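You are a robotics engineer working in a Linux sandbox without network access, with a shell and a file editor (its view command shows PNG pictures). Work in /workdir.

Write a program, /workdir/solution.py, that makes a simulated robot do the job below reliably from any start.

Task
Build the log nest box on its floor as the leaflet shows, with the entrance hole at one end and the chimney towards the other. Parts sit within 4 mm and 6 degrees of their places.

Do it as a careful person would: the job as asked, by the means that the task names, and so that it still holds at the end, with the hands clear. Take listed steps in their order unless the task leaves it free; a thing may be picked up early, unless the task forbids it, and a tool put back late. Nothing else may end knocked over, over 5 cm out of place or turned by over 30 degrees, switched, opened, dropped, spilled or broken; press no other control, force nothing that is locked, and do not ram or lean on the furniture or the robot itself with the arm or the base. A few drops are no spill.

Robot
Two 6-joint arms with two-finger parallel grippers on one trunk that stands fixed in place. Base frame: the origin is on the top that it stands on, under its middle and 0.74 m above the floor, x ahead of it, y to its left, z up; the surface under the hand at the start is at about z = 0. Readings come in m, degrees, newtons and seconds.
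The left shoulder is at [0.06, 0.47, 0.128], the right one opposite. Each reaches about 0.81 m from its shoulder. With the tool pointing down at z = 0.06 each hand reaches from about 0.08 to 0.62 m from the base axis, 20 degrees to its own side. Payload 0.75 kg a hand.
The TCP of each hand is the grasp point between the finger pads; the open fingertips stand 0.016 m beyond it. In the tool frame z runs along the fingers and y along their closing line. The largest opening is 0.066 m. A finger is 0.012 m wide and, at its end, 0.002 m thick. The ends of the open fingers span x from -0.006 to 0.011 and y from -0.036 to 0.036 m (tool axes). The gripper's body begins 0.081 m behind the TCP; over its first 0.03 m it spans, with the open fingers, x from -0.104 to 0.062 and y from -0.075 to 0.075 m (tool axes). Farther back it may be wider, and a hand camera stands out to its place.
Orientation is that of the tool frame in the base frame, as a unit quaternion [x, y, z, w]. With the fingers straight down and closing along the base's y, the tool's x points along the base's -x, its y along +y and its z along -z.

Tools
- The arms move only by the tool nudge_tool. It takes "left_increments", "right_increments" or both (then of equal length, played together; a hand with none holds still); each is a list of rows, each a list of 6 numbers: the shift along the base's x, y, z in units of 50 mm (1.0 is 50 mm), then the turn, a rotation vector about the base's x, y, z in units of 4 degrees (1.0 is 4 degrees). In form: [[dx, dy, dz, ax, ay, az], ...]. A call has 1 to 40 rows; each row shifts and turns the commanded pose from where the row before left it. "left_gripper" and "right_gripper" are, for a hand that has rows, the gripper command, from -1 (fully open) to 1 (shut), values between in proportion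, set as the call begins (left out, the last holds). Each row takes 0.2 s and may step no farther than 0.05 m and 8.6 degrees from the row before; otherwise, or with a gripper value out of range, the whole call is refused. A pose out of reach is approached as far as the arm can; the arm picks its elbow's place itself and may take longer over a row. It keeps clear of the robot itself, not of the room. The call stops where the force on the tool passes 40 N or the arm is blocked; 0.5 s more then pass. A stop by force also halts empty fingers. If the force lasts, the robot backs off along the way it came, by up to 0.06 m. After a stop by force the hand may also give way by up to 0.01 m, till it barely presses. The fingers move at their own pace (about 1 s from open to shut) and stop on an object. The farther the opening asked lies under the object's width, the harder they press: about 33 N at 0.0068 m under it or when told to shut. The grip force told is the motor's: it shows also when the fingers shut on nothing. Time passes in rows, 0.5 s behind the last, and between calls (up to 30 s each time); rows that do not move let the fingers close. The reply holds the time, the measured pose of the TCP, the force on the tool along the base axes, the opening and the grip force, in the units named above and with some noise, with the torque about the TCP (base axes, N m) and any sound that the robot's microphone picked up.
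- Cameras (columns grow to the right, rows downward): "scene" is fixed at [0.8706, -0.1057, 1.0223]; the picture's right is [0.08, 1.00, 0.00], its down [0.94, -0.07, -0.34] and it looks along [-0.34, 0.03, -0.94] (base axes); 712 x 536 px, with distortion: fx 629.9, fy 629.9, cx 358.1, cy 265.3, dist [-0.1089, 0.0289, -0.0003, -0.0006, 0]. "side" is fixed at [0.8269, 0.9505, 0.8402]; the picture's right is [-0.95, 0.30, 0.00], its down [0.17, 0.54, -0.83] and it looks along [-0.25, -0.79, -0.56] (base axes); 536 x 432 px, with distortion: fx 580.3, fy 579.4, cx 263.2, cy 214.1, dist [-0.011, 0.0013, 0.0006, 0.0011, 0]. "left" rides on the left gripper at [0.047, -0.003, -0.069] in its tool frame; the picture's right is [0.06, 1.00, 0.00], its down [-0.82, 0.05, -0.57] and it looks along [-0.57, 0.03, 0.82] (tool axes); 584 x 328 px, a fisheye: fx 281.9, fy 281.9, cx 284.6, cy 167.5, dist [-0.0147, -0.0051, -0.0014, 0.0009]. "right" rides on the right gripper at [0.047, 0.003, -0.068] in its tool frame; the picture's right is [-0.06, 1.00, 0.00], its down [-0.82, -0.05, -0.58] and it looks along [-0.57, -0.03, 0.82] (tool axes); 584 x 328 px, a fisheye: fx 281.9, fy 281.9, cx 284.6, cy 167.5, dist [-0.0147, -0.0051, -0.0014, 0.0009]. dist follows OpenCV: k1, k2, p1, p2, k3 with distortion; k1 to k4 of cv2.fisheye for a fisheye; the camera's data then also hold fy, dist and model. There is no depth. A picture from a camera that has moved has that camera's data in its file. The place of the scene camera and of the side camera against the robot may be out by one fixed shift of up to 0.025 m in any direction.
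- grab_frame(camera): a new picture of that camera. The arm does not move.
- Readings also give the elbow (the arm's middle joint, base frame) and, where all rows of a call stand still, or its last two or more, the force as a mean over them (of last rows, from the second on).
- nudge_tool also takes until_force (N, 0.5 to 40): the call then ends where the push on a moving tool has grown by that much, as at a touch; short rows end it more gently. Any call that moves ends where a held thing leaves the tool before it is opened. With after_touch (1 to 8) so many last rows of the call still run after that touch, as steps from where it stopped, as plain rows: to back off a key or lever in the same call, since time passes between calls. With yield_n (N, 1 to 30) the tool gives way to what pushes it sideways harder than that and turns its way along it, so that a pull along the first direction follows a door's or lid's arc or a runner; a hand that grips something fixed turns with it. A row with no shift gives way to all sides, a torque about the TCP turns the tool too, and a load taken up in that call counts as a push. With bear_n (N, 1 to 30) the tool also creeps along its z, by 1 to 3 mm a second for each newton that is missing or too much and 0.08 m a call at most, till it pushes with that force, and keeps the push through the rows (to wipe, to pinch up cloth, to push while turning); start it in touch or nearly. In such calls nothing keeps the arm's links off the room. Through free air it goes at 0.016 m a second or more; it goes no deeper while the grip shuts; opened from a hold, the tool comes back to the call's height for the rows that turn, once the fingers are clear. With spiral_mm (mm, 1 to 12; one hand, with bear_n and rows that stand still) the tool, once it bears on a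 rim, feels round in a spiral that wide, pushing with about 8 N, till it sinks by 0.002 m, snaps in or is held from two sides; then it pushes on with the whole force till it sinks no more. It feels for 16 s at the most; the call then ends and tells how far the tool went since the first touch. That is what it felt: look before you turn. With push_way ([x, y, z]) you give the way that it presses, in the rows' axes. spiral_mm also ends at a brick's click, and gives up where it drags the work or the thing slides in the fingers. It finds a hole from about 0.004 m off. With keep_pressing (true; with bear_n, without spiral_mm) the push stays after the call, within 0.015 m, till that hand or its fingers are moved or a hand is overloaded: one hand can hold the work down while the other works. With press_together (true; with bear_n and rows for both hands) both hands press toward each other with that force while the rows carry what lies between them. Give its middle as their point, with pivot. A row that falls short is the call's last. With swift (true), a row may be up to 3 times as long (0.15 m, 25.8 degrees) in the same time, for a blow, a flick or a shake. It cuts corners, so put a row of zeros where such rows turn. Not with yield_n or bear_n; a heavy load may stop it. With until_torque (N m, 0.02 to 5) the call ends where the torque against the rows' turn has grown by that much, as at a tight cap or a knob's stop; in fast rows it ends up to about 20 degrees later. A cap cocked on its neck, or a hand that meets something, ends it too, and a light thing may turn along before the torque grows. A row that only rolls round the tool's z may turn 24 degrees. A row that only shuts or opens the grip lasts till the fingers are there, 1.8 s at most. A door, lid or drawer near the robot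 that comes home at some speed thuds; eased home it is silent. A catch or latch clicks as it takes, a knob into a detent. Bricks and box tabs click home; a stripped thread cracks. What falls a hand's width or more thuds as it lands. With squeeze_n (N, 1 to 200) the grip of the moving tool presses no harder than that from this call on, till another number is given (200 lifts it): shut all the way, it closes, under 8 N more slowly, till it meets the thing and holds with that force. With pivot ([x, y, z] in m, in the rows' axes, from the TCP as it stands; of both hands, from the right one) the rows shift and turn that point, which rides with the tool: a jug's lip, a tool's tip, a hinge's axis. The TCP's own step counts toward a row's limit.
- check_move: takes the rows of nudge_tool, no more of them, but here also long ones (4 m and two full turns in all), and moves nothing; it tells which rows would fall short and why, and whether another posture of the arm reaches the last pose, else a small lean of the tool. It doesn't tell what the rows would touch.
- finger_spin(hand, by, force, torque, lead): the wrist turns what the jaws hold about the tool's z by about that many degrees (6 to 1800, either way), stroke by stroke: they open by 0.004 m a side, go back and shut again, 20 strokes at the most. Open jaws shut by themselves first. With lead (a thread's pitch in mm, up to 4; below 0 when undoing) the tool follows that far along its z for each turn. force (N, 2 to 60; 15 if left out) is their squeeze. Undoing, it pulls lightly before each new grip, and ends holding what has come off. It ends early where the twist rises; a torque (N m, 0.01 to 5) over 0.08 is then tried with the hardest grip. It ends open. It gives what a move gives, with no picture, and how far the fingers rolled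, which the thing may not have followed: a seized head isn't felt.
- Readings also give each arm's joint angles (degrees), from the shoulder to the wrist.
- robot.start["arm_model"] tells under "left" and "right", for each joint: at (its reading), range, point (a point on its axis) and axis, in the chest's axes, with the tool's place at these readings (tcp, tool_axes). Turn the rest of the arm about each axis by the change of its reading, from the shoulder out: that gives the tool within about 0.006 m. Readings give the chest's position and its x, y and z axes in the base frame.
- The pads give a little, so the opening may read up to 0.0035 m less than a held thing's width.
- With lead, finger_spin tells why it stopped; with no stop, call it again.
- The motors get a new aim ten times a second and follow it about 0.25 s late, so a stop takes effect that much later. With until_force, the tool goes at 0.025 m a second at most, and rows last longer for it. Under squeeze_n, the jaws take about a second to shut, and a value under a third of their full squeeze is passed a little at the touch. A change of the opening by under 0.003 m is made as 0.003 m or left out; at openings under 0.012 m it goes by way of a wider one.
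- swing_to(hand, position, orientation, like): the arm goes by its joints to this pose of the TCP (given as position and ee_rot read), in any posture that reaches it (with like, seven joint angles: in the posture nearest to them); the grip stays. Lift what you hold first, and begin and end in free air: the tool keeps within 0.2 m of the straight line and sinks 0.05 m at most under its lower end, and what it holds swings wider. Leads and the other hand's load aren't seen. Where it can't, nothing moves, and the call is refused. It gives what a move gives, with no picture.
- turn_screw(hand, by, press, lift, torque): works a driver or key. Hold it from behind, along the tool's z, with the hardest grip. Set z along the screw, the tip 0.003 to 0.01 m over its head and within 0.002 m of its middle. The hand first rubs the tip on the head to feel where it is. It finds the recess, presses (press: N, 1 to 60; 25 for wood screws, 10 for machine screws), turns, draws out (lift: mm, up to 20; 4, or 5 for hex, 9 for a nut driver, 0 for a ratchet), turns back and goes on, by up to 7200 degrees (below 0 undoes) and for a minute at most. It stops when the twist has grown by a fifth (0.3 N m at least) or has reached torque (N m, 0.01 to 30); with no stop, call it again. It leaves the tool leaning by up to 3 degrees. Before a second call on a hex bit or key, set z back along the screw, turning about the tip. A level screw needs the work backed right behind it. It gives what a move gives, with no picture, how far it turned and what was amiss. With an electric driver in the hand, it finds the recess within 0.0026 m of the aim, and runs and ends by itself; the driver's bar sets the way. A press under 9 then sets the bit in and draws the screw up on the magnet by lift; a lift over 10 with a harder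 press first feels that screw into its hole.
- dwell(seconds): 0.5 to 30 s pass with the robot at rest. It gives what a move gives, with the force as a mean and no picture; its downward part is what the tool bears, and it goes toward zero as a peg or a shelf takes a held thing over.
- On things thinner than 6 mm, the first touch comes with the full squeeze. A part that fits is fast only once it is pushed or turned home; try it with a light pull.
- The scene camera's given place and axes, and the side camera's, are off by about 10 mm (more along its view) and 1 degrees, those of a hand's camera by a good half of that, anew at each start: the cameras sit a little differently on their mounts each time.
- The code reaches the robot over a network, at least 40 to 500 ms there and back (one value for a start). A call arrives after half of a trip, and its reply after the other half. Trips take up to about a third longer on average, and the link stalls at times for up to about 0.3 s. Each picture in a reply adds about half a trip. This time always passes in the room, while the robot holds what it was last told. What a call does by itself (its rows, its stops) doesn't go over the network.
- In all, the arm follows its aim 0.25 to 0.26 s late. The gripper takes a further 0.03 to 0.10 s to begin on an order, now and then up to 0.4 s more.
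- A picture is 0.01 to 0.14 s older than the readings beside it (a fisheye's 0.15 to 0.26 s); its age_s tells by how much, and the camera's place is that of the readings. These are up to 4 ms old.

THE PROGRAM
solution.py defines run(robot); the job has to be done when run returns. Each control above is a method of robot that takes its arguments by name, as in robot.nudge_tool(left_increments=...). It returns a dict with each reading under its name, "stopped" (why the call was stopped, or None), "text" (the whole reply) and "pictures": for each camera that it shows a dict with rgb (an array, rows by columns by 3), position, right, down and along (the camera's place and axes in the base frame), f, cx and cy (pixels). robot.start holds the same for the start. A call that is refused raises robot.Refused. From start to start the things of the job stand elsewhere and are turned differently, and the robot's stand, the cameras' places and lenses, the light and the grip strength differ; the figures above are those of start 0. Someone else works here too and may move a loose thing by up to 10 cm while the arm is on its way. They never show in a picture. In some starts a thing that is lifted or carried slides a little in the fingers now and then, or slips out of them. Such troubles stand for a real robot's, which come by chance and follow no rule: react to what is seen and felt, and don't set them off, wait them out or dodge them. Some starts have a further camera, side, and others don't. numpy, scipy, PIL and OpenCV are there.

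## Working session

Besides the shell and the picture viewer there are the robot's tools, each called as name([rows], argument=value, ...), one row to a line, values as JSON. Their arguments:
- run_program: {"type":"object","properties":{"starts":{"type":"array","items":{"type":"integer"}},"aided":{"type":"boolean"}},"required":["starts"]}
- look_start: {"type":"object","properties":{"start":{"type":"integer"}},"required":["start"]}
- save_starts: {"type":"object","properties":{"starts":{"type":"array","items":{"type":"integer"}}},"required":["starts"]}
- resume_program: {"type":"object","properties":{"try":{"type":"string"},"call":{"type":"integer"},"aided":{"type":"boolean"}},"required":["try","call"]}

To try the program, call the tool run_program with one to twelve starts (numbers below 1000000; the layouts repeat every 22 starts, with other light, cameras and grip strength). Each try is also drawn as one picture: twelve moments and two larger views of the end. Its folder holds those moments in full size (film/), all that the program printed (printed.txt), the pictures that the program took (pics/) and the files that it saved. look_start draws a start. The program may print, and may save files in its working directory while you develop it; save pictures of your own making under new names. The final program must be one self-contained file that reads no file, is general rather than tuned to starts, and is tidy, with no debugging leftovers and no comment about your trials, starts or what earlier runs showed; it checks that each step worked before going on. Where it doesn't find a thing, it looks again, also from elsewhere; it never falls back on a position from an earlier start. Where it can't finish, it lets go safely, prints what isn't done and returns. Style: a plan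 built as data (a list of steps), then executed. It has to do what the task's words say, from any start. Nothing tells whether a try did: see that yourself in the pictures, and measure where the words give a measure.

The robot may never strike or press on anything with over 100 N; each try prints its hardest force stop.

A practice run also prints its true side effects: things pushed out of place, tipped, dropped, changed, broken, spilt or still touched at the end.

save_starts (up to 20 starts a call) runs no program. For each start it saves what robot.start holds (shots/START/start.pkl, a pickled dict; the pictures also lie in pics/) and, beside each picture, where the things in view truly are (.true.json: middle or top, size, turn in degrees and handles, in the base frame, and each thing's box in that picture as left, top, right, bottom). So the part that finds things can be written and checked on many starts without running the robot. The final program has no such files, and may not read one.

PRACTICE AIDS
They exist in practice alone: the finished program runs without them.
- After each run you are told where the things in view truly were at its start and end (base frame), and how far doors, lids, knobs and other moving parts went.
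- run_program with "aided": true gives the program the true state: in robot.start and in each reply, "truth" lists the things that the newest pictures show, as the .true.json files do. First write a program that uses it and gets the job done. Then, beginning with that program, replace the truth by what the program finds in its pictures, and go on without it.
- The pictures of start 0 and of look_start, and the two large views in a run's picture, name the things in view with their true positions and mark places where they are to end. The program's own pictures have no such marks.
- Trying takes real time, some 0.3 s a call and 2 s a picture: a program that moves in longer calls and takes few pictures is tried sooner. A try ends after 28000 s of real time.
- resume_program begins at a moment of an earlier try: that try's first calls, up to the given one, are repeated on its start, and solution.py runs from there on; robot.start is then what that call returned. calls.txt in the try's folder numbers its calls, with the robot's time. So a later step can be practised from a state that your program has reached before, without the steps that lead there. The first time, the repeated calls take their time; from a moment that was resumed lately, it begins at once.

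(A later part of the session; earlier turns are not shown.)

View /workdir/v/a.png

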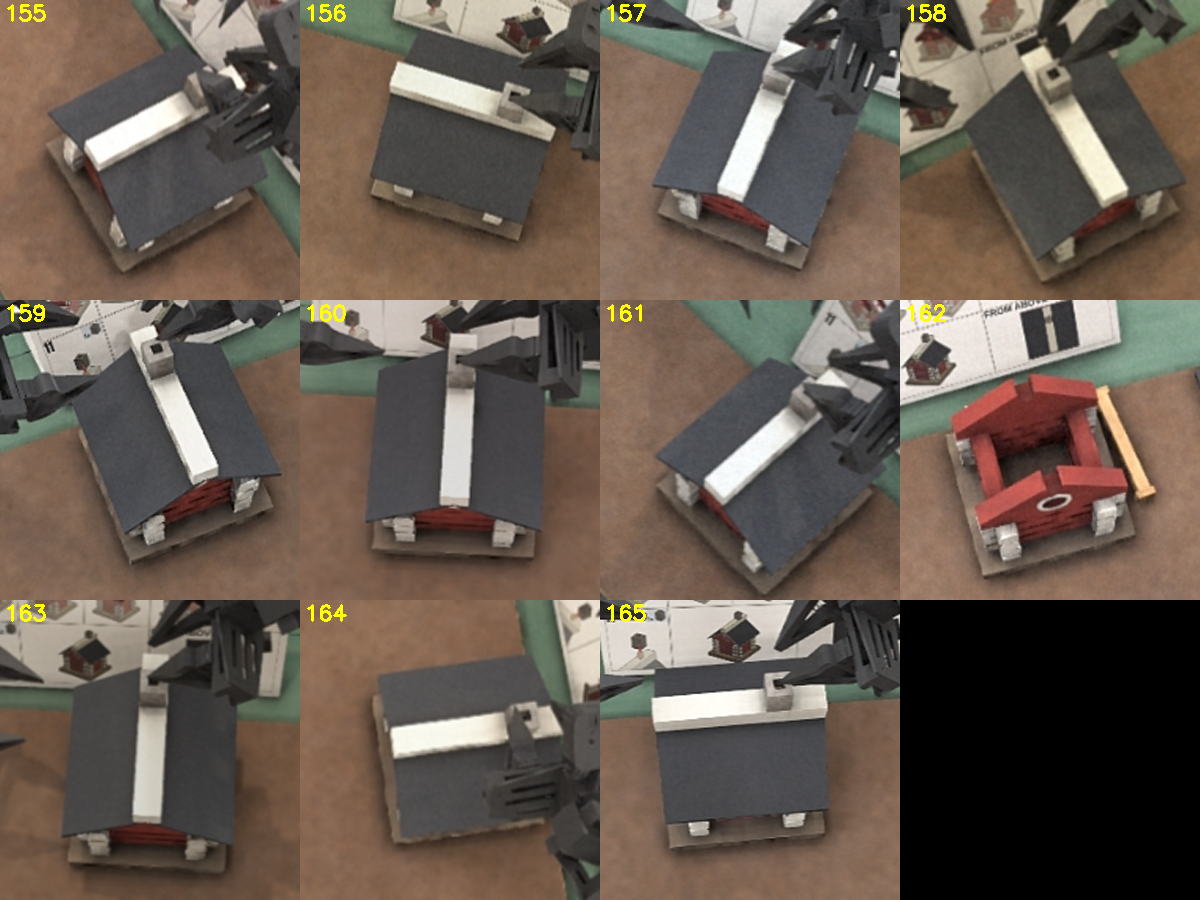

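View /workdir/runs/024_start162/film.png

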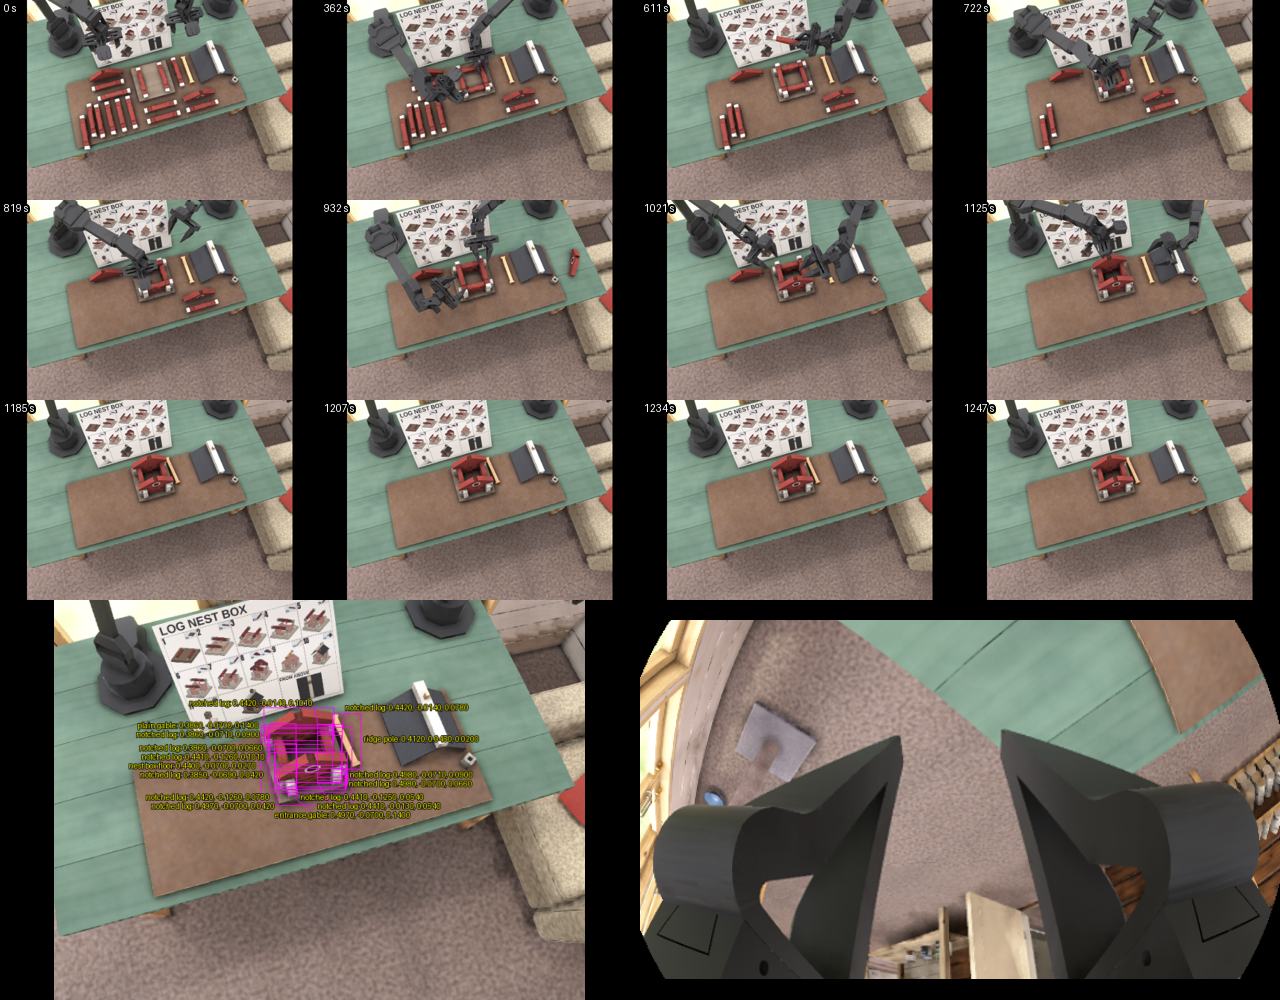

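```bash
cd /workdir; cat src/a_geometry.py src/b_shapes.py
```

```text
import collections
import copy
import itertools
from dataclasses import dataclass, replace

import cv2
import numpy as np
from scipy.linalg import block_diag, eigh
from scipy.spatial import ConvexHull
from scipy.spatial.transform import Rotation

MM = 0.001
DEG = np.pi / 180


# ---------------------------------------------------------------- rigid poses (4 x 4 matrices)

def pose(position=(0, 0, 0), rotation=None):
    T = np.eye(4)
    T[:3, 3] = position
    if rotation is not None:
        T[:3, :3] = rotation
    return T


def turn(axis, degrees):
    """The pose that turns about the x, y or z axis."""
    i, j = {"x": (1, 2), "y": (2, 0), "z": (0, 1)}[axis]
    c, s = np.cos(degrees * DEG), np.sin(degrees * DEG)
    T = np.eye(4)
    T[i, i], T[i, j], T[j, i], T[j, j] = c, -s, s, c
    return T


def shift(x=0.0, y=0.0, z=0.0):
    return pose((x, y, z))


def inverse(T):
    return pose(-T[:3, :3].T @ T[:3, 3], T[:3, :3].T)


def apply(T, points):
    return points @ T[:3, :3].T + T[:3, 3]


def unit(v):
    return v / np.maximum(np.linalg.norm(v, axis=-1, keepdims=True), 1e-12)


def moved(T, step):
    """T after a shift and a turn about its own origin, both given in the base axes."""
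    return pose(T[:3, 3] + step[:3], cv2.Rodrigues(np.array(step[3:], float))[0] @ T[:3, :3])


def gap(T, origin):
    """The step for which moved(origin, step) is T."""
    rotation = Rotation.from_matrix(T[:3, :3] @ origin[:3, :3].T).as_rotvec()
    return np.concatenate([T[:3, 3] - origin[:3, 3], rotation])


def distance(T, other):
    """Metres and degrees between two poses."""
    step = gap(T, other)
    return np.linalg.norm(step[:3]), np.linalg.norm(step[3:]) / DEG


def heading(T):
    return np.arctan2(T[1, 0], T[0, 0]) / DEG


def cross_matrix(v):
    return np.array([[0, -v[2], v[1]], [v[2], 0, -v[0]], [-v[1], v[0], 0]])


def spread(mm, degrees, axes=np.eye(3)):
    """The covariance of a pose with these standard deviations along and about the axes."""
    scale = block_diag(axes, axes) * np.concatenate([np.ones(3) * mm * MM, np.ones(3) * degrees * DEG])
    return scale @ scale.T


def carried(lever):
    """Turns a small step of a body about one point into its step about the point that lies a lever away."""
    A = np.eye(6)
    A[:3, 3:] = -cross_matrix(lever)
    return A


def motions(centre, steps):
    """A stack of poses, one for each step about the centre."""
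    stack = np.tile(np.eye(4), (len(steps), 1, 1))
    stack[:, :3, :3] = Rotation.from_rotvec(steps[:, 3:]).as_matrix()
    stack[:, :3, 3] = centre - stack[:, :3, :3] @ centre + steps[:, :3]
    return stack


# ---------------------------------------------------------------- what the things look like (mm)

RED, WHITE, PLANK, BOARD, PINE, SLATE, STONE, BLACK, FINGER, ANY, HIDDEN = range(11)

# For each colour: log(R/G) and log(B/G), their spreads, how the second goes with the first, and the range of G.
TINTS = np.array([
    (0.76, -0.11, 0.16, 0.10, 0, 15, 130), (0.04, -0.04, 0.06, 0.06, 0, 120, 400),
    (0.16, -0.165, 0.04, 0.06, 0, 80, 190), (0.24, -0.19, 0.05, 0.06, 0, 35, 120),
    (0.16, -0.29, 0.11, 0.06, -0.8, 120, 400), (0.02, 0.02, 0.05, 0.05, 0, 25, 110),
    (0.08, -0.07, 0.045, 0.05, 0, 100, 200), (0.12, -0.12, 0.15, 0.15, 0, 0, 60),
    (0.03, -0.03, 0.10, 0.10, 0, 12, 100), (0, 0, 9, 9, 0, 0, 400), (0, 0, 9, 9, 0, 0, 400)])
BOARD_RGB = np.array([104.0, 81.0, 66.3])


def block(x0, x1, y0, y1, z0, z1):
    return np.array(list(itertools.product((x0, x1), (y0, y1), (z0, z1))), float)


def prism(outline, axis, *stations):
    """An outline, drawn in the two other axes, repeated at the stations along one axis."""
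    return np.array([np.insert(np.array(corner, float), axis, at) for corner in outline for at in stations])


def octagon(half_width, half_height, chamfer):
    corners = (half_width, half_height - chamfer), (half_width - chamfer, half_height)
    return [(a * i, b * j) for a, b in corners for i in (-1, 1) for j in (-1, 1)]


def circle(u, v, radius):
    return [(u + radius * np.cos(a), v + radius * np.sin(a)) for a in np.arange(16) * np.pi / 8]


def mirrored(pieces, axis):
    return [(colour, corners * np.where(np.arange(3) == axis, -1, 1)) for colour, corners in pieces]


def paired(pieces, axis):
    return pieces + mirrored(pieces, axis)


class Shape:
    """A rigid body of coloured convex pieces, with points along its edges and over its skin."""

    def __init__(self, pieces):
        planes, samples, skin = [], [], []
        for _, corners in pieces:
            hull = ConvexHull(corners * MM)
            faces = hull.equations
            planes.append(faces[np.unique(np.round(faces * (1, 1, 1, 100), 4) + 0.0, axis=0, return_index=True)[1]])
            for face, (triangle, neighbours) in enumerate(zip(hull.points[hull.simplices], hull.neighbors)):
                skin.append(self.cover(*triangle))
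                for k, other in enumerate(neighbours):
                    if other > face and faces[face, :3] @ faces[other, :3] < 0.999:
                        samples.append(self.trace(*np.delete(triangle, k, 0), faces[face, :3], faces[other, :3]))
        most = max(map(len, planes))
        self.planes = np.array([np.vstack([p] + [p[:1]] * (most - len(p))) for p in planes])
        axes = np.vstack([np.eye(3), -np.eye(3)])
        boxes = [np.column_stack([axes, -(corners * MM @ axes.T).max(0)]) for _, corners in pieces]
        self.bounds = np.hstack([self.planes, boxes])
        self.colours = np.array([colour for colour, _ in pieces])
        self.points, self.tangents, self.front, self.back, rest = np.hsplit(np.vstack(samples), 5)
        self.count, self.inset = rest[:, 0].astype(int), rest[:, 1]
        skin = np.vstack([corners * MM for _, corners in pieces] + skin)
        self.low, self.high = skin.min(0), skin.max(0)
        cell = np.median(self.high - self.low) / 8 + 2 * MM
        self.skin = skin[np.unique(np.round(skin / cell), axis=0, return_index=True)[1]]
        self.corners = block(*np.column_stack([self.low, self.high]).ravel())

    @staticmethod
    def trace(a, b, front, back):
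        length = np.linalg.norm(b - a)
        count = np.arange(max(1, int(length / MM)))
        share = (count + 0.5) / len(count)
        same = np.tile(np.concatenate([unit(b - a), front, back]), (len(count), 1))
        inset = np.minimum(share, 1 - share) * length
        return np.column_stack([a + share[:, None] * (b - a), same, count + 1, inset, share])

    @staticmethod
    def cover(a, b, c):
        steps = np.linspace(0, 1, min(40, 2 + int(max(np.linalg.norm(b - a), np.linalg.norm(c - a)) / (4 * MM))))
        u, v = (w.ravel() for w in np.meshgrid(steps, steps))
        return (a + u[:, None] * (b - a) + v[:, None] * (c - a))[u + v < 1.001]

    def cast(self, origin, rays):
        """The rays that come near the body, how far each goes to hit it, and the colour there."""
        with np.errstate(divide="ignore", invalid="ignore"):
            a, b = (self.low - origin) / rays, (self.high - origin) / rays
            near = np.flatnonzero(np.maximum(np.minimum(a, b).max(1), 0) <= np.maximum(a, b).min(1))
            slope = (rays[near] @ self.planes[..., :3].reshape(-1, 3).T).reshape(len(near), *self.planes.shape[:2])
            way = -(self.planes[..., :3] @ origin + self.planes[..., 3]) / slope
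        enter, leave = np.where(slope <= 0, way, -np.inf).max(2), np.where(slope > 0, way, np.inf).min(2)
        enter = np.where((enter < leave) & (enter > 0), enter, np.inf)
        return near, enter.min(1), self.colours[enter.argmin(1)]

    def clearance(self, points, most):
        """How near the points come to the body (below zero: inside it)."""
        points = points[((points > self.low - most) & (points < self.high + most)).all(1)]
        beyond = points @ self.bounds[..., :3].reshape(-1, 3).T + self.bounds[..., 3].ravel()
        return beyond.reshape(len(points), *self.bounds.shape[:2]).max(2).min(initial=most)


def make_shapes():
    section, end = octagon(10.8, 10.7, 2.9), octagon(10.1, 10.0, 2.5)
    log = [(RED, np.vstack([prism(section, 0, -43, 43), prism(end, 0, -44, 44)]))] + paired([
        (RED, block(43, 68, -10.8, 10.8, -6.3, 6.3)),
        (WHITE, np.vstack([prism(section, 0, 68, 82.3), prism(end, 0, 83)]))], 0)
    sills = paired([(colour, corners + (0, 56, 18)) for colour, corners in log], 1)
    gable = [(RED, block(-44, 44, -10.8, 10.8, 0, 5.5)), (RED, block(-9.2, 9.2, -10.8, 10.8, 5.5, 59.5))] + paired([
        (RED, prism([(9.2, 5.5), (83, 5.5), (83, 23.7), (9.2, 76.6)], 1, -10.8, 10.8)),
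        (WHITE, block(68, 83, -10.8, 10.8, 0, 5.5))], 0)
    ring = [(WHITE, prism(circle(0, 33.4, 19.7), 1, -11.2, 11.2)), (ANY, prism(circle(0, 33.4, 13.5), 1, -11.3, 11.3))]
    wedge = np.array([(8.2, 0, 16), (-2.4, 0, 16), (18.3, 6, -52), (20.7, 32.7, -52), (-27, 6.8, -52), (-27, 24, -52)])
    finger = [(FINGER, wedge),
              (HIDDEN, prism(circle(15, -51, 12.5), 1, 10, 28)), (HIDDEN, block(-24, 19, 8, 28, -80, -50))]
    return {kind: Shape(pieces) for kind, pieces in {
        "board": [(BOARD, block(-169, 169, -439, 439, 0, 12))],
        "leaflet": [(WHITE, prism([(-2, 3), (-167, 240), (-168, 239), (-3, 2.5)], 1, -215, 215)),
                    (HIDDEN, prism([(-16, 0), (-167, 215), (-190, 0)], 1, -195, 195))],
        "floor": [(PLANK, block(-93.4, 93.4, -93.4, 93.4, 0, 17.6))] + sills,
        "log": log,
        "plain gable": gable,
        "entrance gable": gable + ring,
        "ridge pole": [(PINE, block(-69, 69, -7.6, 7.6, -7.6, 7.6)),
                       *paired([(PINE, block(69, 77.3, -11.3, 11.3, -7.6, 7.6))], 0)],
        "roof": [(WHITE, block(-90, 90, -14, 14, 69.8, 93.3)), (PINE, block(35.1, 45.3, -5.1, 5.1, 93.3, 112.1)),
                 *paired([(SLATE, prism([(0, 66.8), (90.4, 0), (94.5, 5.5), (4.1, 72.3)], 0, -89.8, 89.8))], 1)],
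        "chimney": [(STONE, block(-12.7, 12.7, -12.7, 12.7, -18.3, 18.3)),
                    (BLACK, block(-5.2, 5.2, -5.2, 5.2, -18.4, 18.4))],
        "finger": finger,
        "other finger": mirrored(finger, 1),
        "palm": [(HIDDEN, corners) for corners in (
            block(-26, 26, -77, 77, -105, -71), block(42, 64, -12, 12, -92, -72),
            block(-106, -58, -23, 23, -140, -92), prism(circle(0, 0, 36), 2, -235, -105))],
        "table": [(ANY, block(-200, 900, -1000, 1000, -50, 0))],
        "base": [(HIDDEN, prism(circle(0, 0, 105), 2, -128, -100)), (HIDDEN, prism(circle(0, 0, 75), 2, -100, 30))],
        "upper arm": [(HIDDEN, np.vstack([block(-22, 22, -25, 25, -20, 0), block(-80, 22, -25, 25, 285, 325)])),
                      (HIDDEN, block(-50, 25, -48, 48, 270, 330))],
        "forearm": [(HIDDEN, block(-22, 22, -28, 28, 0, 320)), (HIDDEN, block(-30, 30, -40, 40, 160, 320))],
    }.items()}


SHAPES = make_shapes()


@dataclass(eq=False)
class Thing:
    kind: str
    T: np.ndarray
    doubt: np.ndarray = None

    @property
    def shape(self):
        return SHAPES[self.kind]

    @property
    def middle(self):
        return apply(self.T, (self.shape.low + self.shape.high) / 2)


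# The turns that leave a part looking the same.
HALF_TURNS = [np.eye(4), turn("z", 180)]
TWINS = {"roof": [np.eye(4)], "chimney": [turn("z", 90 * k) @ turn("x", flip) for k in range(4) for flip in (0, 180)]}


def twins(kind, T):
    return [T @ twin for twin in TWINS.get(kind, HALF_TURNS)]


def nearest_twin(thing, T):
    """Of the poses in which a thing looks the same as it does now, the one nearest to T."""
    return min(twins(thing.kind, thing.T), key=lambda twin: distance(twin, T)[1])


def gripper(T, width):
    return [Thing("finger", T @ shift(y=width / 2)), Thing("other finger", T @ shift(y=-width / 2)), Thing("palm", T)]


def cast(things, origin, rays):
    """Depth, colour and number of the thing that each ray meets first. The table has the number -1."""
    with np.errstate(divide="ignore"):
        depth = np.where(rays[:, 2] < 0, -origin[2] / rays[:, 2], np.inf)
    colour, owner = np.full(len(rays), ANY), np.full(len(rays), -1)
    for number, thing in enumerate(things):
        R = thing.T[:3, :3]
        near, way, tint = thing.shape.cast((origin - thing.T[:3, 3]) @ R, rays @ R)
        first = way < depth[near]
        depth[near[first]], colour[near[first]], owner[near[first]] = way[first], tint[first], number
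    return depth, colour, owner


def clearance(these, those, most=40 * MM):
    """How near these things come to those, up to the most that matters. Below zero they overlap."""
    boxes = [[apply(thing.T, thing.shape.corners) for thing in group] for group in (these, those)]
    for (a, box), (b, other) in itertools.product(zip(these, boxes[0]), zip(those, boxes[1])):
        if most > 0 and (box.max(0) + most > other.min(0)).all() and (other.max(0) + most > box.min(0)).all():
            T = inverse(b.T) @ a.T
            most = b.shape.clearance(apply(T, a.shape.skin), most)
            most = a.shape.clearance(apply(inverse(T), b.shape.skin), most)
    return most
```

```bash
cd /workdir; cat src/e_arm.py; cat dev/ld.py; cat dev/u8.py; ls dev
```

```text
# ---------------------------------------------------------------- an arm: where it truly is, and how to move it

class Trouble(Exception):
    """Something did not go as meant."""


PINCH = np.array([2.9, 0, 10]) * MM
FULL_WIDTH = 66 * MM
SHOULDER, WRIST = np.eye(6, dtype=bool)[1], np.arange(6) > 2

# How much each way of missing a pose matters.
TAKING = np.repeat([1.0 * MM, 1.2 * DEG], 3)
SEATING = np.array([0.5 * MM, 0.5 * MM, 0.5 * MM, 1.0 * DEG, 1.0 * DEG, 0.4 * DEG])
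RUBBING = SEATING * (1, 1, 1, 3, 3, 1)

# For each joint: how far it sags for each unit of weight on it, how far friction holds it back without and for each
# unit of weight, how all that drifts with the posture, and how it scatters from move to move.
SAG, PLAY, BINDING, DRIFT, SCATTER = np.array([
    (0, 0.15, 0.17, 0.86, 0.4, 0), (0.3, 0.05, 0.92, 0.07, 0.05, 0.28), (0, 0.1, -0.12, 0, 0, 0),
    (0.06, 0.1, 0.1, 0.05, 0.05, 0.06), (0.07, 0.13, 0.12, 0.17, 0.19, 0.18)]) * DEG

# What separates the true pose from the readings: the joints' zeros, their give under the arm's weight,
# the places of the base and of the tool, and a rest that holds only near the present posture.
ZEROS, GIVE, BASE, TOOL, REST = (slice(n, n + 6) for n in range(0, 30, 6))
ERRORS = np.repeat([(2.2 * DEG, 2.2 * DEG), (0.3 * DEG, 0.6 * DEG),
                    (20 * MM, 0.7 * DEG), (MM, 0.5 * DEG), (1.2 * MM, 0.3 * DEG)], 3)


def tool_pose(x, y, z, yaw=0, lean=0):
    return shift(x, y, z) @ turn("z", yaw) @ turn("y", 180 - lean)


def weight(q):
    """What each joint bears of the arm's own weight."""
    (s, s3, s4), (c, c3, c4) = (f([q[1] + q[2], q[3], q[4]]) for f in (np.sin, np.cos))
    elbow = 3.7 * s + 0.8 * (s * c4 + c * c3 * s4)
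    return np.array([0, 6 * np.sin(q[1]) + elbow, elbow, -0.8 * s * s3 * s4, 0.8 * (c * s4 + s * c3 * c4), 0])


class Arm:
    def __init__(self, robot, side):
        self.robot, self.side = robot, side
        start = robot.start
        model, chest = start["arm_model"][side], np.array(start["chest position"])
        points = np.vstack([np.array(model["point"])[[1, 3, 5]], model["tcp"]]) + chest
        self.shoulder, self.lengths = points[0], np.linalg.norm(np.diff(points, axis=0), axis=1)
        self.q = self.inverse_kinematics(pose(points[3], np.transpose(model["tool_axes"])))
        self.signs = np.sign((self.jacobian(self.q, chest)[3:].T * np.delete(model["axis"], 2, 0)).sum(1))
        self.zeros = self.q - self.signs * np.delete(model["at"], 2) * DEG
        limits = np.sort(self.zeros + self.signs * np.delete(model["range"], 2, 0).T * DEG, axis=0)
        self.low, self.high = limits[0] + 3 * DEG, limits[1] - 3 * DEG
        self.low[[1, 2, 4]] = -25 * DEG, 17 * DEG, 12 * DEG
        self.width = start[f"{side}_width"]
        self.mount = self.read_mount = inverse(self.read_pose(start)) @ camera_pose(start["pictures"][side])
        self.error, self.doubt = np.zeros(len(ERRORS)), np.diag(ERRORS ** 2)
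        # Each joint sags from its aim and stops short of it by its play. The aim itself is known only by reckoning.
        self.aim = self.inverse_kinematics(shift(z=8 * MM) @ levelled(self.read_pose(start)))
        self.drag = np.array([np.zeros(6), SAG, PLAY])
        aim_doubt = np.repeat([2 * MM, 0.25 * DEG], 3)
        self.drag_doubt = np.diag(np.concatenate([aim_doubt, DRIFT, 0.15 * SAG, DRIFT + 0.1 * PLAY]) ** 2)
        self.idle = np.zeros(6, bool)
        self.other = self.load = self.grip = self.thickness = None

    def read_pose(self, reading):
        return pose(reading[f"{self.side}_position"], Rotation.from_quat(reading[f"{self.side}_ee_rot"]).as_matrix())

    def frames(self, q):
        frame, frames = pose(self.shoulder), []
        for axis, angle, length in zip("zyyzyz", q / DEG, (0, 0, self.lengths[0], self.lengths[1], 0, self.lengths[2])):
            frame = frame @ shift(z=length) @ turn(axis, angle)
            frames.append(frame)
        return frames

    def inverse_kinematics(self, T):
        upper, fore, tool = self.lengths
        wrist = T[:3, 3] - tool * T[:3, 2] - self.shoulder
        span = np.linalg.norm(wrist)
        if not 0.1 < span < upper + fore:
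            return None
        waist, slope = np.arctan2(wrist[1], wrist[0]), np.arctan2(np.hypot(*wrist[:2]), wrist[2])
        first = slope - np.arccos((upper ** 2 + span ** 2 - fore ** 2) / (2 * upper * span))
        second = slope + np.arccos((fore ** 2 + span ** 2 - upper ** 2) / (2 * fore * span))
        M = turn("y", -second / DEG) @ turn("z", -waist / DEG) @ T
        return np.array([waist, first, second - first, np.arctan2(M[1, 2], M[0, 2]),
                         np.arccos(np.clip(M[2, 2], -1, 1)), np.arctan2(M[2, 1], -M[2, 0])])

    def jacobian(self, q, point):
        frames = self.frames(q)
        axes = np.array([frame[:3, k] for frame, k in zip(frames, (2, 1, 1, 2, 1, 2))])
        return np.hstack([np.cross(axes, point - np.array(frames)[:, :3, 3]), axes]).T

    @staticmethod
    def bend(q, error):
        """How far the joints truly stand from their readings."""
        return error[ZEROS] + error[GIVE] * (weight(q) - (0, 6, 3, 0, 0, 0))

    def tool(self, q=None, error=None):
        """Where the tool truly is at these readings."""
        q, error = self.q if q is None else q, self.error if error is None else error
        chain = self.frames(q + self.bend(q, error))[-1]
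        return moved(moved(np.eye(4), error[BASE]) @ chain @ moved(np.eye(4), error[TOOL]), error[REST])

    def joints_for(self, T):
        """The readings at which the tool truly has this pose, or None if it is out of reach."""
        base, tool = (inverse(moved(np.eye(4), self.error[part])) for part in (BASE, TOOL))
        true = self.inverse_kinematics(base @ moved(T, -self.error[REST]) @ tool)
        if true is None:
            return None
        return true - self.bend(true - self.bend(true, self.error), self.error)

    def posture(self, T):
        q = self.joints_for(T)
        if q is None:
            raise Trouble(f"the {self.side} arm cannot reach that far")
        return q

    def overhang(self, q):
        """How far the wrist stands out from the waist's axis."""
        return self.lengths[:2] @ np.sin([q[1], q[1] + q[2]])

    def strain(self, q):
        """How awkward a posture is; infinite beyond the joints' limits."""
        if q is None or (q < self.low).any() or (q > self.high).any() or self.overhang(q) < 0.1:
            return np.inf
        spare = np.minimum(np.minimum(q - self.low, self.high - q) / DEG, 26)
        return 0.25 * ((30 / (spare + 4) - 1) ** 2).sum() + 0.05 * (q[3] ** 2 + q[5] ** 2)

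    def body(self, q=None, width=None):
        """The fingers, the palm and the two links."""
        q = self.q if q is None else q
        base, frames = moved(np.eye(4), self.error[BASE]), self.frames(q + self.bend(q, self.error))
        links = [Thing("upper arm", base @ frames[1]), Thing("forearm", base @ frames[2])]
        return gripper(self.tool(q), self.width if width is None else width) + links

    def cargo(self, q=None):
        """The load in that posture, if there is one."""
        return [Thing(self.load.kind, self.tool(q) @ self.grip)] if self.load else []

    def raised(self, q, height):
        """The posture in which shoulder and wrist have lifted the fingertips straight up by that height."""
        goal, step = shift(z=height) @ self.frames(q)[-1] @ pose(PINCH), np.zeros(6)
        for _ in range(2 * bool(height)):
            tip = self.frames(q + step)[-1] @ pose(PINCH)
            J = self.jacobian(q + step, tip[:3, 3]) * (SHOULDER | WRIST) / TAKING[:, None]
            step = np.linalg.solve(J.T @ J + 200 * np.eye(6), J.T @ (gap(goal, tip) / TAKING + J @ step))
        return np.clip(q + step, np.minimum(q, self.low), np.maximum(q, self.high))

    def lifted(self, q, level):
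        """The posture in which the shoulder, and after it the elbow, have lifted the tool towards that level."""
        for joint, least in (1, -22 * DEG), (2, 30 * DEG):
            step = np.eye(6)[joint] * DEG
            while self.tool(q)[2, 3] < level and q[joint] > least and self.overhang(q - step) > 0.14:
                q = q - step
        return q

    def withdrawn(self, height):
        """The posture in which the open fingers have left what was between them."""
        back = self.joints_for(self.tool() @ shift(z=-height))
        return back if abs(self.tool()[2, 1]) > 0.3 and back is not None else self.raised(self.q, height)

    def has_lost_load(self):
        return self.load is not None and self.width < 0.6 * self.thickness

    # -- learning from the hand's camera

    def camera(self):
        """The camera's expected pose, and how that depends on the errors."""
        T = self.tool() @ self.mount
        steps = np.eye(len(ERRORS)) * 1e-5
        return T, np.array([gap(self.tool(error=self.error + step) @ self.mount, T) for step in steps]).T / 1e-5

    def camera_doubt(self):
        H = self.camera()[1]
        return H @ self.doubt @ H.T

    def learn(self, seen, doubt_left):
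        """Takes in where a fit has put the camera."""
        for _ in range(3):
            T, H = self.camera()
            before = H @ self.doubt @ H.T
            gain = self.doubt @ H.T @ np.linalg.inv(before)
            self.error = self.error + gain @ gap(seen, T)
        left = np.linalg.inv(np.linalg.inv(doubt_left + spread(0.2, 0.05)) + 1e-3 * np.linalg.inv(before))
        self.doubt = self.doubt - gain @ (before - left) @ gain.T

    def forget(self, share, upset=0):
        """Lets that share of what is known about the rest lapse, and allows for an upset of so many times its size."""
        keep = np.ones(len(ERRORS))
        keep[REST] = 1 - share
        self.error = self.error * keep
        self.doubt = self.doubt * np.outer(keep, keep) + np.diag((1 - keep ** 2) * ERRORS ** 2)
        self.doubt[REST, REST] += np.diag((upset * ERRORS[REST]) ** 2)

    def note(self, T, q):
        """Takes in a new reading of the tool's pose together with the joint angles, which are rounded differently."""
        chain = self.frames(q)[-1]
        J = self.jacobian(q, chain[:3, 3]) * 0.05 * DEG
        q = q + 0.05 * DEG * J.T @ np.linalg.solve(J @ J.T + spread(0.1, 0.06), gap(T, chain))
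        self.forget(1 - np.exp(-np.linalg.norm(q - self.q) / (60 * DEG) - 0.01))
        self.q = q
        if self.load:
            self.load.T = self.tool() @ self.grip

    # -- moving

    def read(self, reply):
        angles = np.delete(reply[f"{self.side}_joint angles"], 2)
        self.note(self.read_pose(reply), self.zeros + self.signs * angles * DEG)
        self.width = reply[f"{self.side}_width"]

    def send(self, rows, **options):
        reply = self.robot.nudge_tool(**{f"{self.side}_increments": np.round(rows, 6).tolist()}, **options)
        self.read(reply)
        if reply["stopped"]:
            offset = self.other.aim - self.other.q
            self.other.read(reply)
            self.other.aim = self.other.q + offset
            self.break_off(f"was stopped: {reply['stopped']}")

    def break_off(self, why):
        self.aim, self.idle = self.q, np.zeros(6, bool)
        self.drag_doubt[:6, :6] += spread(3, 0.5)
        raise Trouble(f"the {self.side} arm {why}")

    def rows_to(self, aim, pace):
        """Rows that take the joints to a new aim, easing in and out."""
        for count in itertools.count(2):
            speed = np.minimum(1, np.minimum(np.arange(count) + 0.6, count - 0.6 - np.arange(count)) / 2.5)
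            shares = np.cumsum([0, *speed]) / speed.sum()
            path = [self.frames(self.aim + share * (aim - self.aim))[-1] for share in shares]
            steps = np.array([gap(after, before) for before, after in zip(path, path[1:])])
            if (np.linalg.norm(steps.reshape(-1, 2, 3), axis=2) < pace * np.array([45 * MM, 8.2 * DEG])).all():
                self.aim = aim
                return list(steps / np.repeat([50 * MM, 4 * DEG], 3))

    def move(self, *goals, pace=1.0, touching=False, bearing=False, opening=None):
        """Takes the readings through these postures, allowing for sag and play. Idle joints rest amid their play."""
        options = {} if opening is None else {f"{self.side}_gripper": 1 - 2 * opening / FULL_WIDTH}
        start, way, rows = self.q, np.zeros(6), []
        for before, goal in zip((start,) + goals, goals):
            way = np.where(np.abs(goal - before) > 0.02 * DEG, np.sign(goal - before), way)
            way[SHOULDER & bearing] = 1
            sag, play = self.sag_and_play(goal)
            aim = np.where(self.idle & (way == 0), self.aim, goal - sag + way * play)
            rows += self.rows_to(aim, pace) + [np.zeros(6)]
        self.idle = way == 0
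        for first in range(0, len(rows), 40):
            self.send(rows[first:first + 40], **options)
        if np.abs(self.q - goals[-1]).max() > 8 * DEG:
            self.break_off("did not get where it was sent")
        if not touching:
            self.learn_drag(goals[-1], way, min(1, np.linalg.norm(goals[-1] - start) / (40 * DEG)))

    def sag_and_play(self, q):
        return self.drag[0] + self.drag[1] * weight(q), np.maximum(0, self.drag[2] + BINDING * np.abs(weight(q)))

    def learn_drag(self, goal, way, change):
        """Corrects the aim, the sag and the play by how far the joints that moved or slipped have missed their goal."""
        self.drag_doubt[6:, 6:] += np.diag(np.outer([0.2 + change, 0, 0.1 + 0.4 * change], DRIFT).ravel() ** 2)
        miss = self.q - goal
        slip = 0.5 * np.sign(miss) * (way == 0) * ~WRIST * (np.abs(miss) > 0.15 * DEG)
        moving = way + slip != 0
        T = self.frames(self.aim)[-1]
        from_pose = np.linalg.inv(self.jacobian(self.aim, T[:3, 3])) @ block_diag(np.eye(3), T[:3, :3])
        H = np.hstack([from_pose, np.eye(6), np.diag(weight(goal)), -np.diag(way + slip)])[moving]
        scatter = np.diag(((1 + 0.5 * change + 2 * np.abs(slip)) * SCATTER)[moving] ** 2)
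        gain = self.drag_doubt @ H.T @ np.linalg.inv(H @ self.drag_doubt @ H.T + scatter)
        step = (gain @ np.clip(miss + slip * self.sag_and_play(goal)[1], -DEG, DEG)[moving]).reshape(4, 6)
        self.aim, self.drag = self.aim + from_pose @ step[0], self.drag + step[1:]
        self.drag_doubt = self.drag_doubt - gain @ H @ self.drag_doubt

    def set_opening(self, opening, **options):
        self.send([np.zeros(6)], **{f"{self.side}_gripper": 1 - 2 * opening / FULL_WIDTH}, **options)

    def nearest_posture(self, T, point, tolerance, waist=False, elbow=False):
        """The posture nearest to a pose, at a point, that moves waist and elbow only if told, and its likely miss."""
        free, lever = np.array([waist, 1, elbow, 1, 1, 1], bool), inverse(T) @ pose(point)
        q = np.where(free, self.posture(T) if elbow else self.q, self.q)
        for _ in range(4):
            tip = self.tool(q) @ lever
            J = self.jacobian(q + self.bend(q, self.error), tip[:3, 3] - self.error[BASE][:3]) / tolerance[:, None]
            miss = gap(pose(point), tip) / tolerance
            q[free] += np.linalg.lstsq(J[:, free], miss, rcond=None)[0]
        return q, miss @ miss + ((J * SCATTER * free) ** 2).sum()

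    def poise(self, T, point, tolerance, height):
        """Brings the tool to that height, from where shoulder and wrist can lower it to a pose. Tells the way gone."""
        start = self.tool()
        for _ in range(4):
            options = [self.nearest_posture(T, point, tolerance, waist, elbow) for elbow in (0, 1) for waist in (0, 1)]
            above = self.raised(min(options, key=lambda option: option[1])[0], height)
            if (np.abs(above - self.q) < np.array([0.01, 0.35, 0.01, 0.7, 0.7, 1]) * DEG).all():
                break
            self.move(np.where(SHOULDER & (np.abs(above - self.q) < 0.35 * DEG), self.q, above), pace=0.4)
        return distance(self.tool(), start)[0]

    def descend(self, T, point, tolerance, pace, bearing=False):
        """Trims the wrist, and then lowers the tool straight to a pose."""
        goal, _ = self.nearest_posture(T, point, tolerance)
        height = apply(self.tool() - self.tool(goal), PINCH)[2]
        trimmed = [] if bearing or height < 4 * MM else [self.raised(goal, height - MM)]
        self.move(*trimmed, goal, pace=pace, touching=True, bearing=bearing)
import sys,types,pickle,glob,time
m=types.ModuleType('solution'); sys.modules['solution']=m
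exec(compile(''.join(open(f).read() for f in sorted(glob.glob('/workdir/src/*.py')))+open('/workdir/dev/tools.py').read(),'solution.py','exec'),m.__dict__)
globals().update({k:v for k,v in m.__dict__.items() if not k.startswith('__')})
np.set_printoptions(linewidth=220, suppress=True, precision=1)
class U(pickle.Unpickler):
    def persistent_load(s,p): return None
def load(n): return U(open(f'/tmp/snap/{n}.pkl','rb')).load()
_load=load
def load(n):
    B=_load(n); L,R=B.bench.arms; L.other,R.other=R,L; B.bench.failures=[f for f in B.bench.failures if not isinstance(f[2],np.ndarray)]; return B
def nextstep(B):
    key=lambda s:(s.stage,s.kind,tuple(np.round(s.place[:3,3],4)))
    done={key(s) for s in B.done}
    return [s for s in PLAN if key(s) not in done][0]
# dry run of the planner with perfect perception
exec(open('/workdir/dev/fake.py').read())
import traceback
class Good: poor=False; doubtful=False; good=True; expected=100
def dry(n,verbose):
    r=Fake(n); B=Builder(r); b=B.bench
    for a in b.arms: a.sag_and_play=lambda q:(0,0); a.aim=a.inverse_kinematics(r.T[a.side]); a.learn_drag=lambda *k:None
    def survey():
        b.first_sight('scene')
        raw=json.load(open(f'shots/{n}/pics/000_scene.true.json'))['things']
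        tr=truth_things(raw); f=[t for t in tr if t.kind=='floor'][0]; d=f.T[:3,3]-b.the('floor').T[:3,3]
        keep=[t for t in b.things if t.kind in('board','leaflet','roof','chimney') or n==20 and 'gable' in t.kind]
        if n==20: tr=[t for t in tr if 'gable' not in t.kind]
        for t in keep: t.T=shift(d[0],d[1])@t.T
        b.things=keep+tr; b.close_up=View(r.start['pictures']['left'])
        for k in b.missing: b.missing[k]=0
        for arm in b.arms: arm.move(arm.raised(arm.q, 80 * MM), b.parked(arm), opening=FULL_WIDTH)
    b.survey=survey; b.glance=lambda:None; b.inspect=lambda:None
    class S(dict):
        def __missing__(s,k): return Good
    b.look=lambda *a:S()
    def watched(arm):
        def move(*goals,**k):
            import sys as _s; who=_s._getframe(1).f_code.co_name; worst=[1,1]
            if who=='travel':
                for a,c in zip((arm.q,)+goals,goals):
                    for q in np.linspace(a,c,8):
                        worst[0]=min(worst[0],clearance(arm.body(q)+arm.cargo(q),arm.other.body()+arm.other.cargo(),.03))
                if worst[0]<.014: out.append('NEAR%.0f'%(worst[0]*1e3)); cnt['near%.0f'%(worst[0]*1e3)]+=1
            Arm.move(arm,*goals,**k)
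        arm.move=move
    for a in b.arms: watched(a)
    so=Arm.set_opening
    tk=B.take; out=[]; cnt=collections.Counter()
    def take(arm,thing,g,op):
        h=b.holder(thing); h and out.append('gap%.0f'%(1e3*clearance(gripper(inverse(h.grip),h.thickness),gripper(g.T,op))))
        arm.set_opening=lambda w,**k:so(arm,w or g.thickness-.002); p=apply(g.T,PINCH); z=g.T[:3,2]; cnt['hand' if b.holder(thing) else 'pick']+=1
        out.append('%s%s%s(%d,%d) o%d l%d c%d w%d'%('>' if b.holder(thing) else '',arm.side[0].upper(),thing.kind[:3],*thing.T[:2,3]*1e3,p[0]*1e3,round(np.arctan2(z[0],-z[2])/DEG),round(np.arcsin(z[1])/DEG),op*1e3)); tk(arm,thing,g,op)
    B.take=take
    B.lower=lambda arm,T,*a,**k:arm.move(arm.joints_for(T@inverse(arm.grip)))
    co=B.carry_out
    def carry(st):
        t1=time.time()
        try: co(st)
        except Trouble as e:
            cnt['trouble']+=1
            print(n,'TROUBLE',st.stage,e,out[-2:],[f.name for f in traceback.extract_tb(e.__traceback__)][1:])
            if cnt['trouble']>1: raise KeyboardInterrupt
            raise
        if verbose: print(st.stage,st in B.done,out,'%.1fs'%(time.time()-t1),r.n,int(r.t)); out.clear()
    B.carry_out=carry
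    t=time.time(); left='?'
    import os
    FROM=int(os.environ.get('FROM',0))
    if FROM:
        B.prepare()
        for st in PLAN:
            if st.stage<FROM:
                th=[x for x in b.loose() if x.kind==st.kind][0]; th.T=b.the('floor').T@st.place; th.doubt=SEATED
                b.built[th]=next(p for o,p in B.done.items() if o.stage==st.on); B.done[st]=th
    try: left=len(B.build())
    except KeyboardInterrupt: pass
    print(n,'left',left,dict(cnt),*(out if FROM else []),'cpu %.0f'%(time.time()-t),'sim',int(r.t),flush=True); return B
import os
if os.environ.get('ALONG'): GRASPS['roof']=grasps('roof',[(a,82) for a in eval(os.environ['ALONG'])],28)
for n in sys.argv[1:]: B=dry(int(n),len(sys.argv)==2)
ba.py
base0.py
base1.py
cams0.pkl
cams5.pkl
cmp.py
debug.py
dims.py
ed.py
ends.py
f.sh
fake.py
fing.pkl
fing2.pkl
fs.py
kin0.py
ld.py
lib.py
lin.py
lin2.py
lin3.py
links.py
mk.sh
mont.py
neither.py
ov.py
peg.py
peg2.py
pine.py
raw.py
replay.py
rp.py
sh2.py
shape.pkl
show.py
snap.py
sol_019.py
sol_021.py
solution_debug_023.py
solution_final_024.py
src022
startcams.pkl
stats.py
t1.py
t10.py
t11.py
t12.py
t13.py
t14.py
t2.py
t3.py
t4.py
t5.py
t6.py
t7.py
t8.py
t9.py
tints.py
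tools.py
tr.sh
u1.py
u2.py
u3.py
u4.py
u5.py
u6.py
u7.py
u8.py
u9.py
up.py
v1.py
v2.py
v3.py
v4.py
v5.py
v6.py
v7.py
v8.py
v9.py
vis0.py
w1.py
w2.py
w3.py
w4.py
weak.py
wrap1.py
x1.py
x2.py
x3.py
x4.py
y1.py
y2.py
y3.py
y4.py
y5.py
y6.py
y7.py
z1.py
z2.py
z3.py
z4.py
z5.py
z6.py
z7.py
z8.py
z9.py
```

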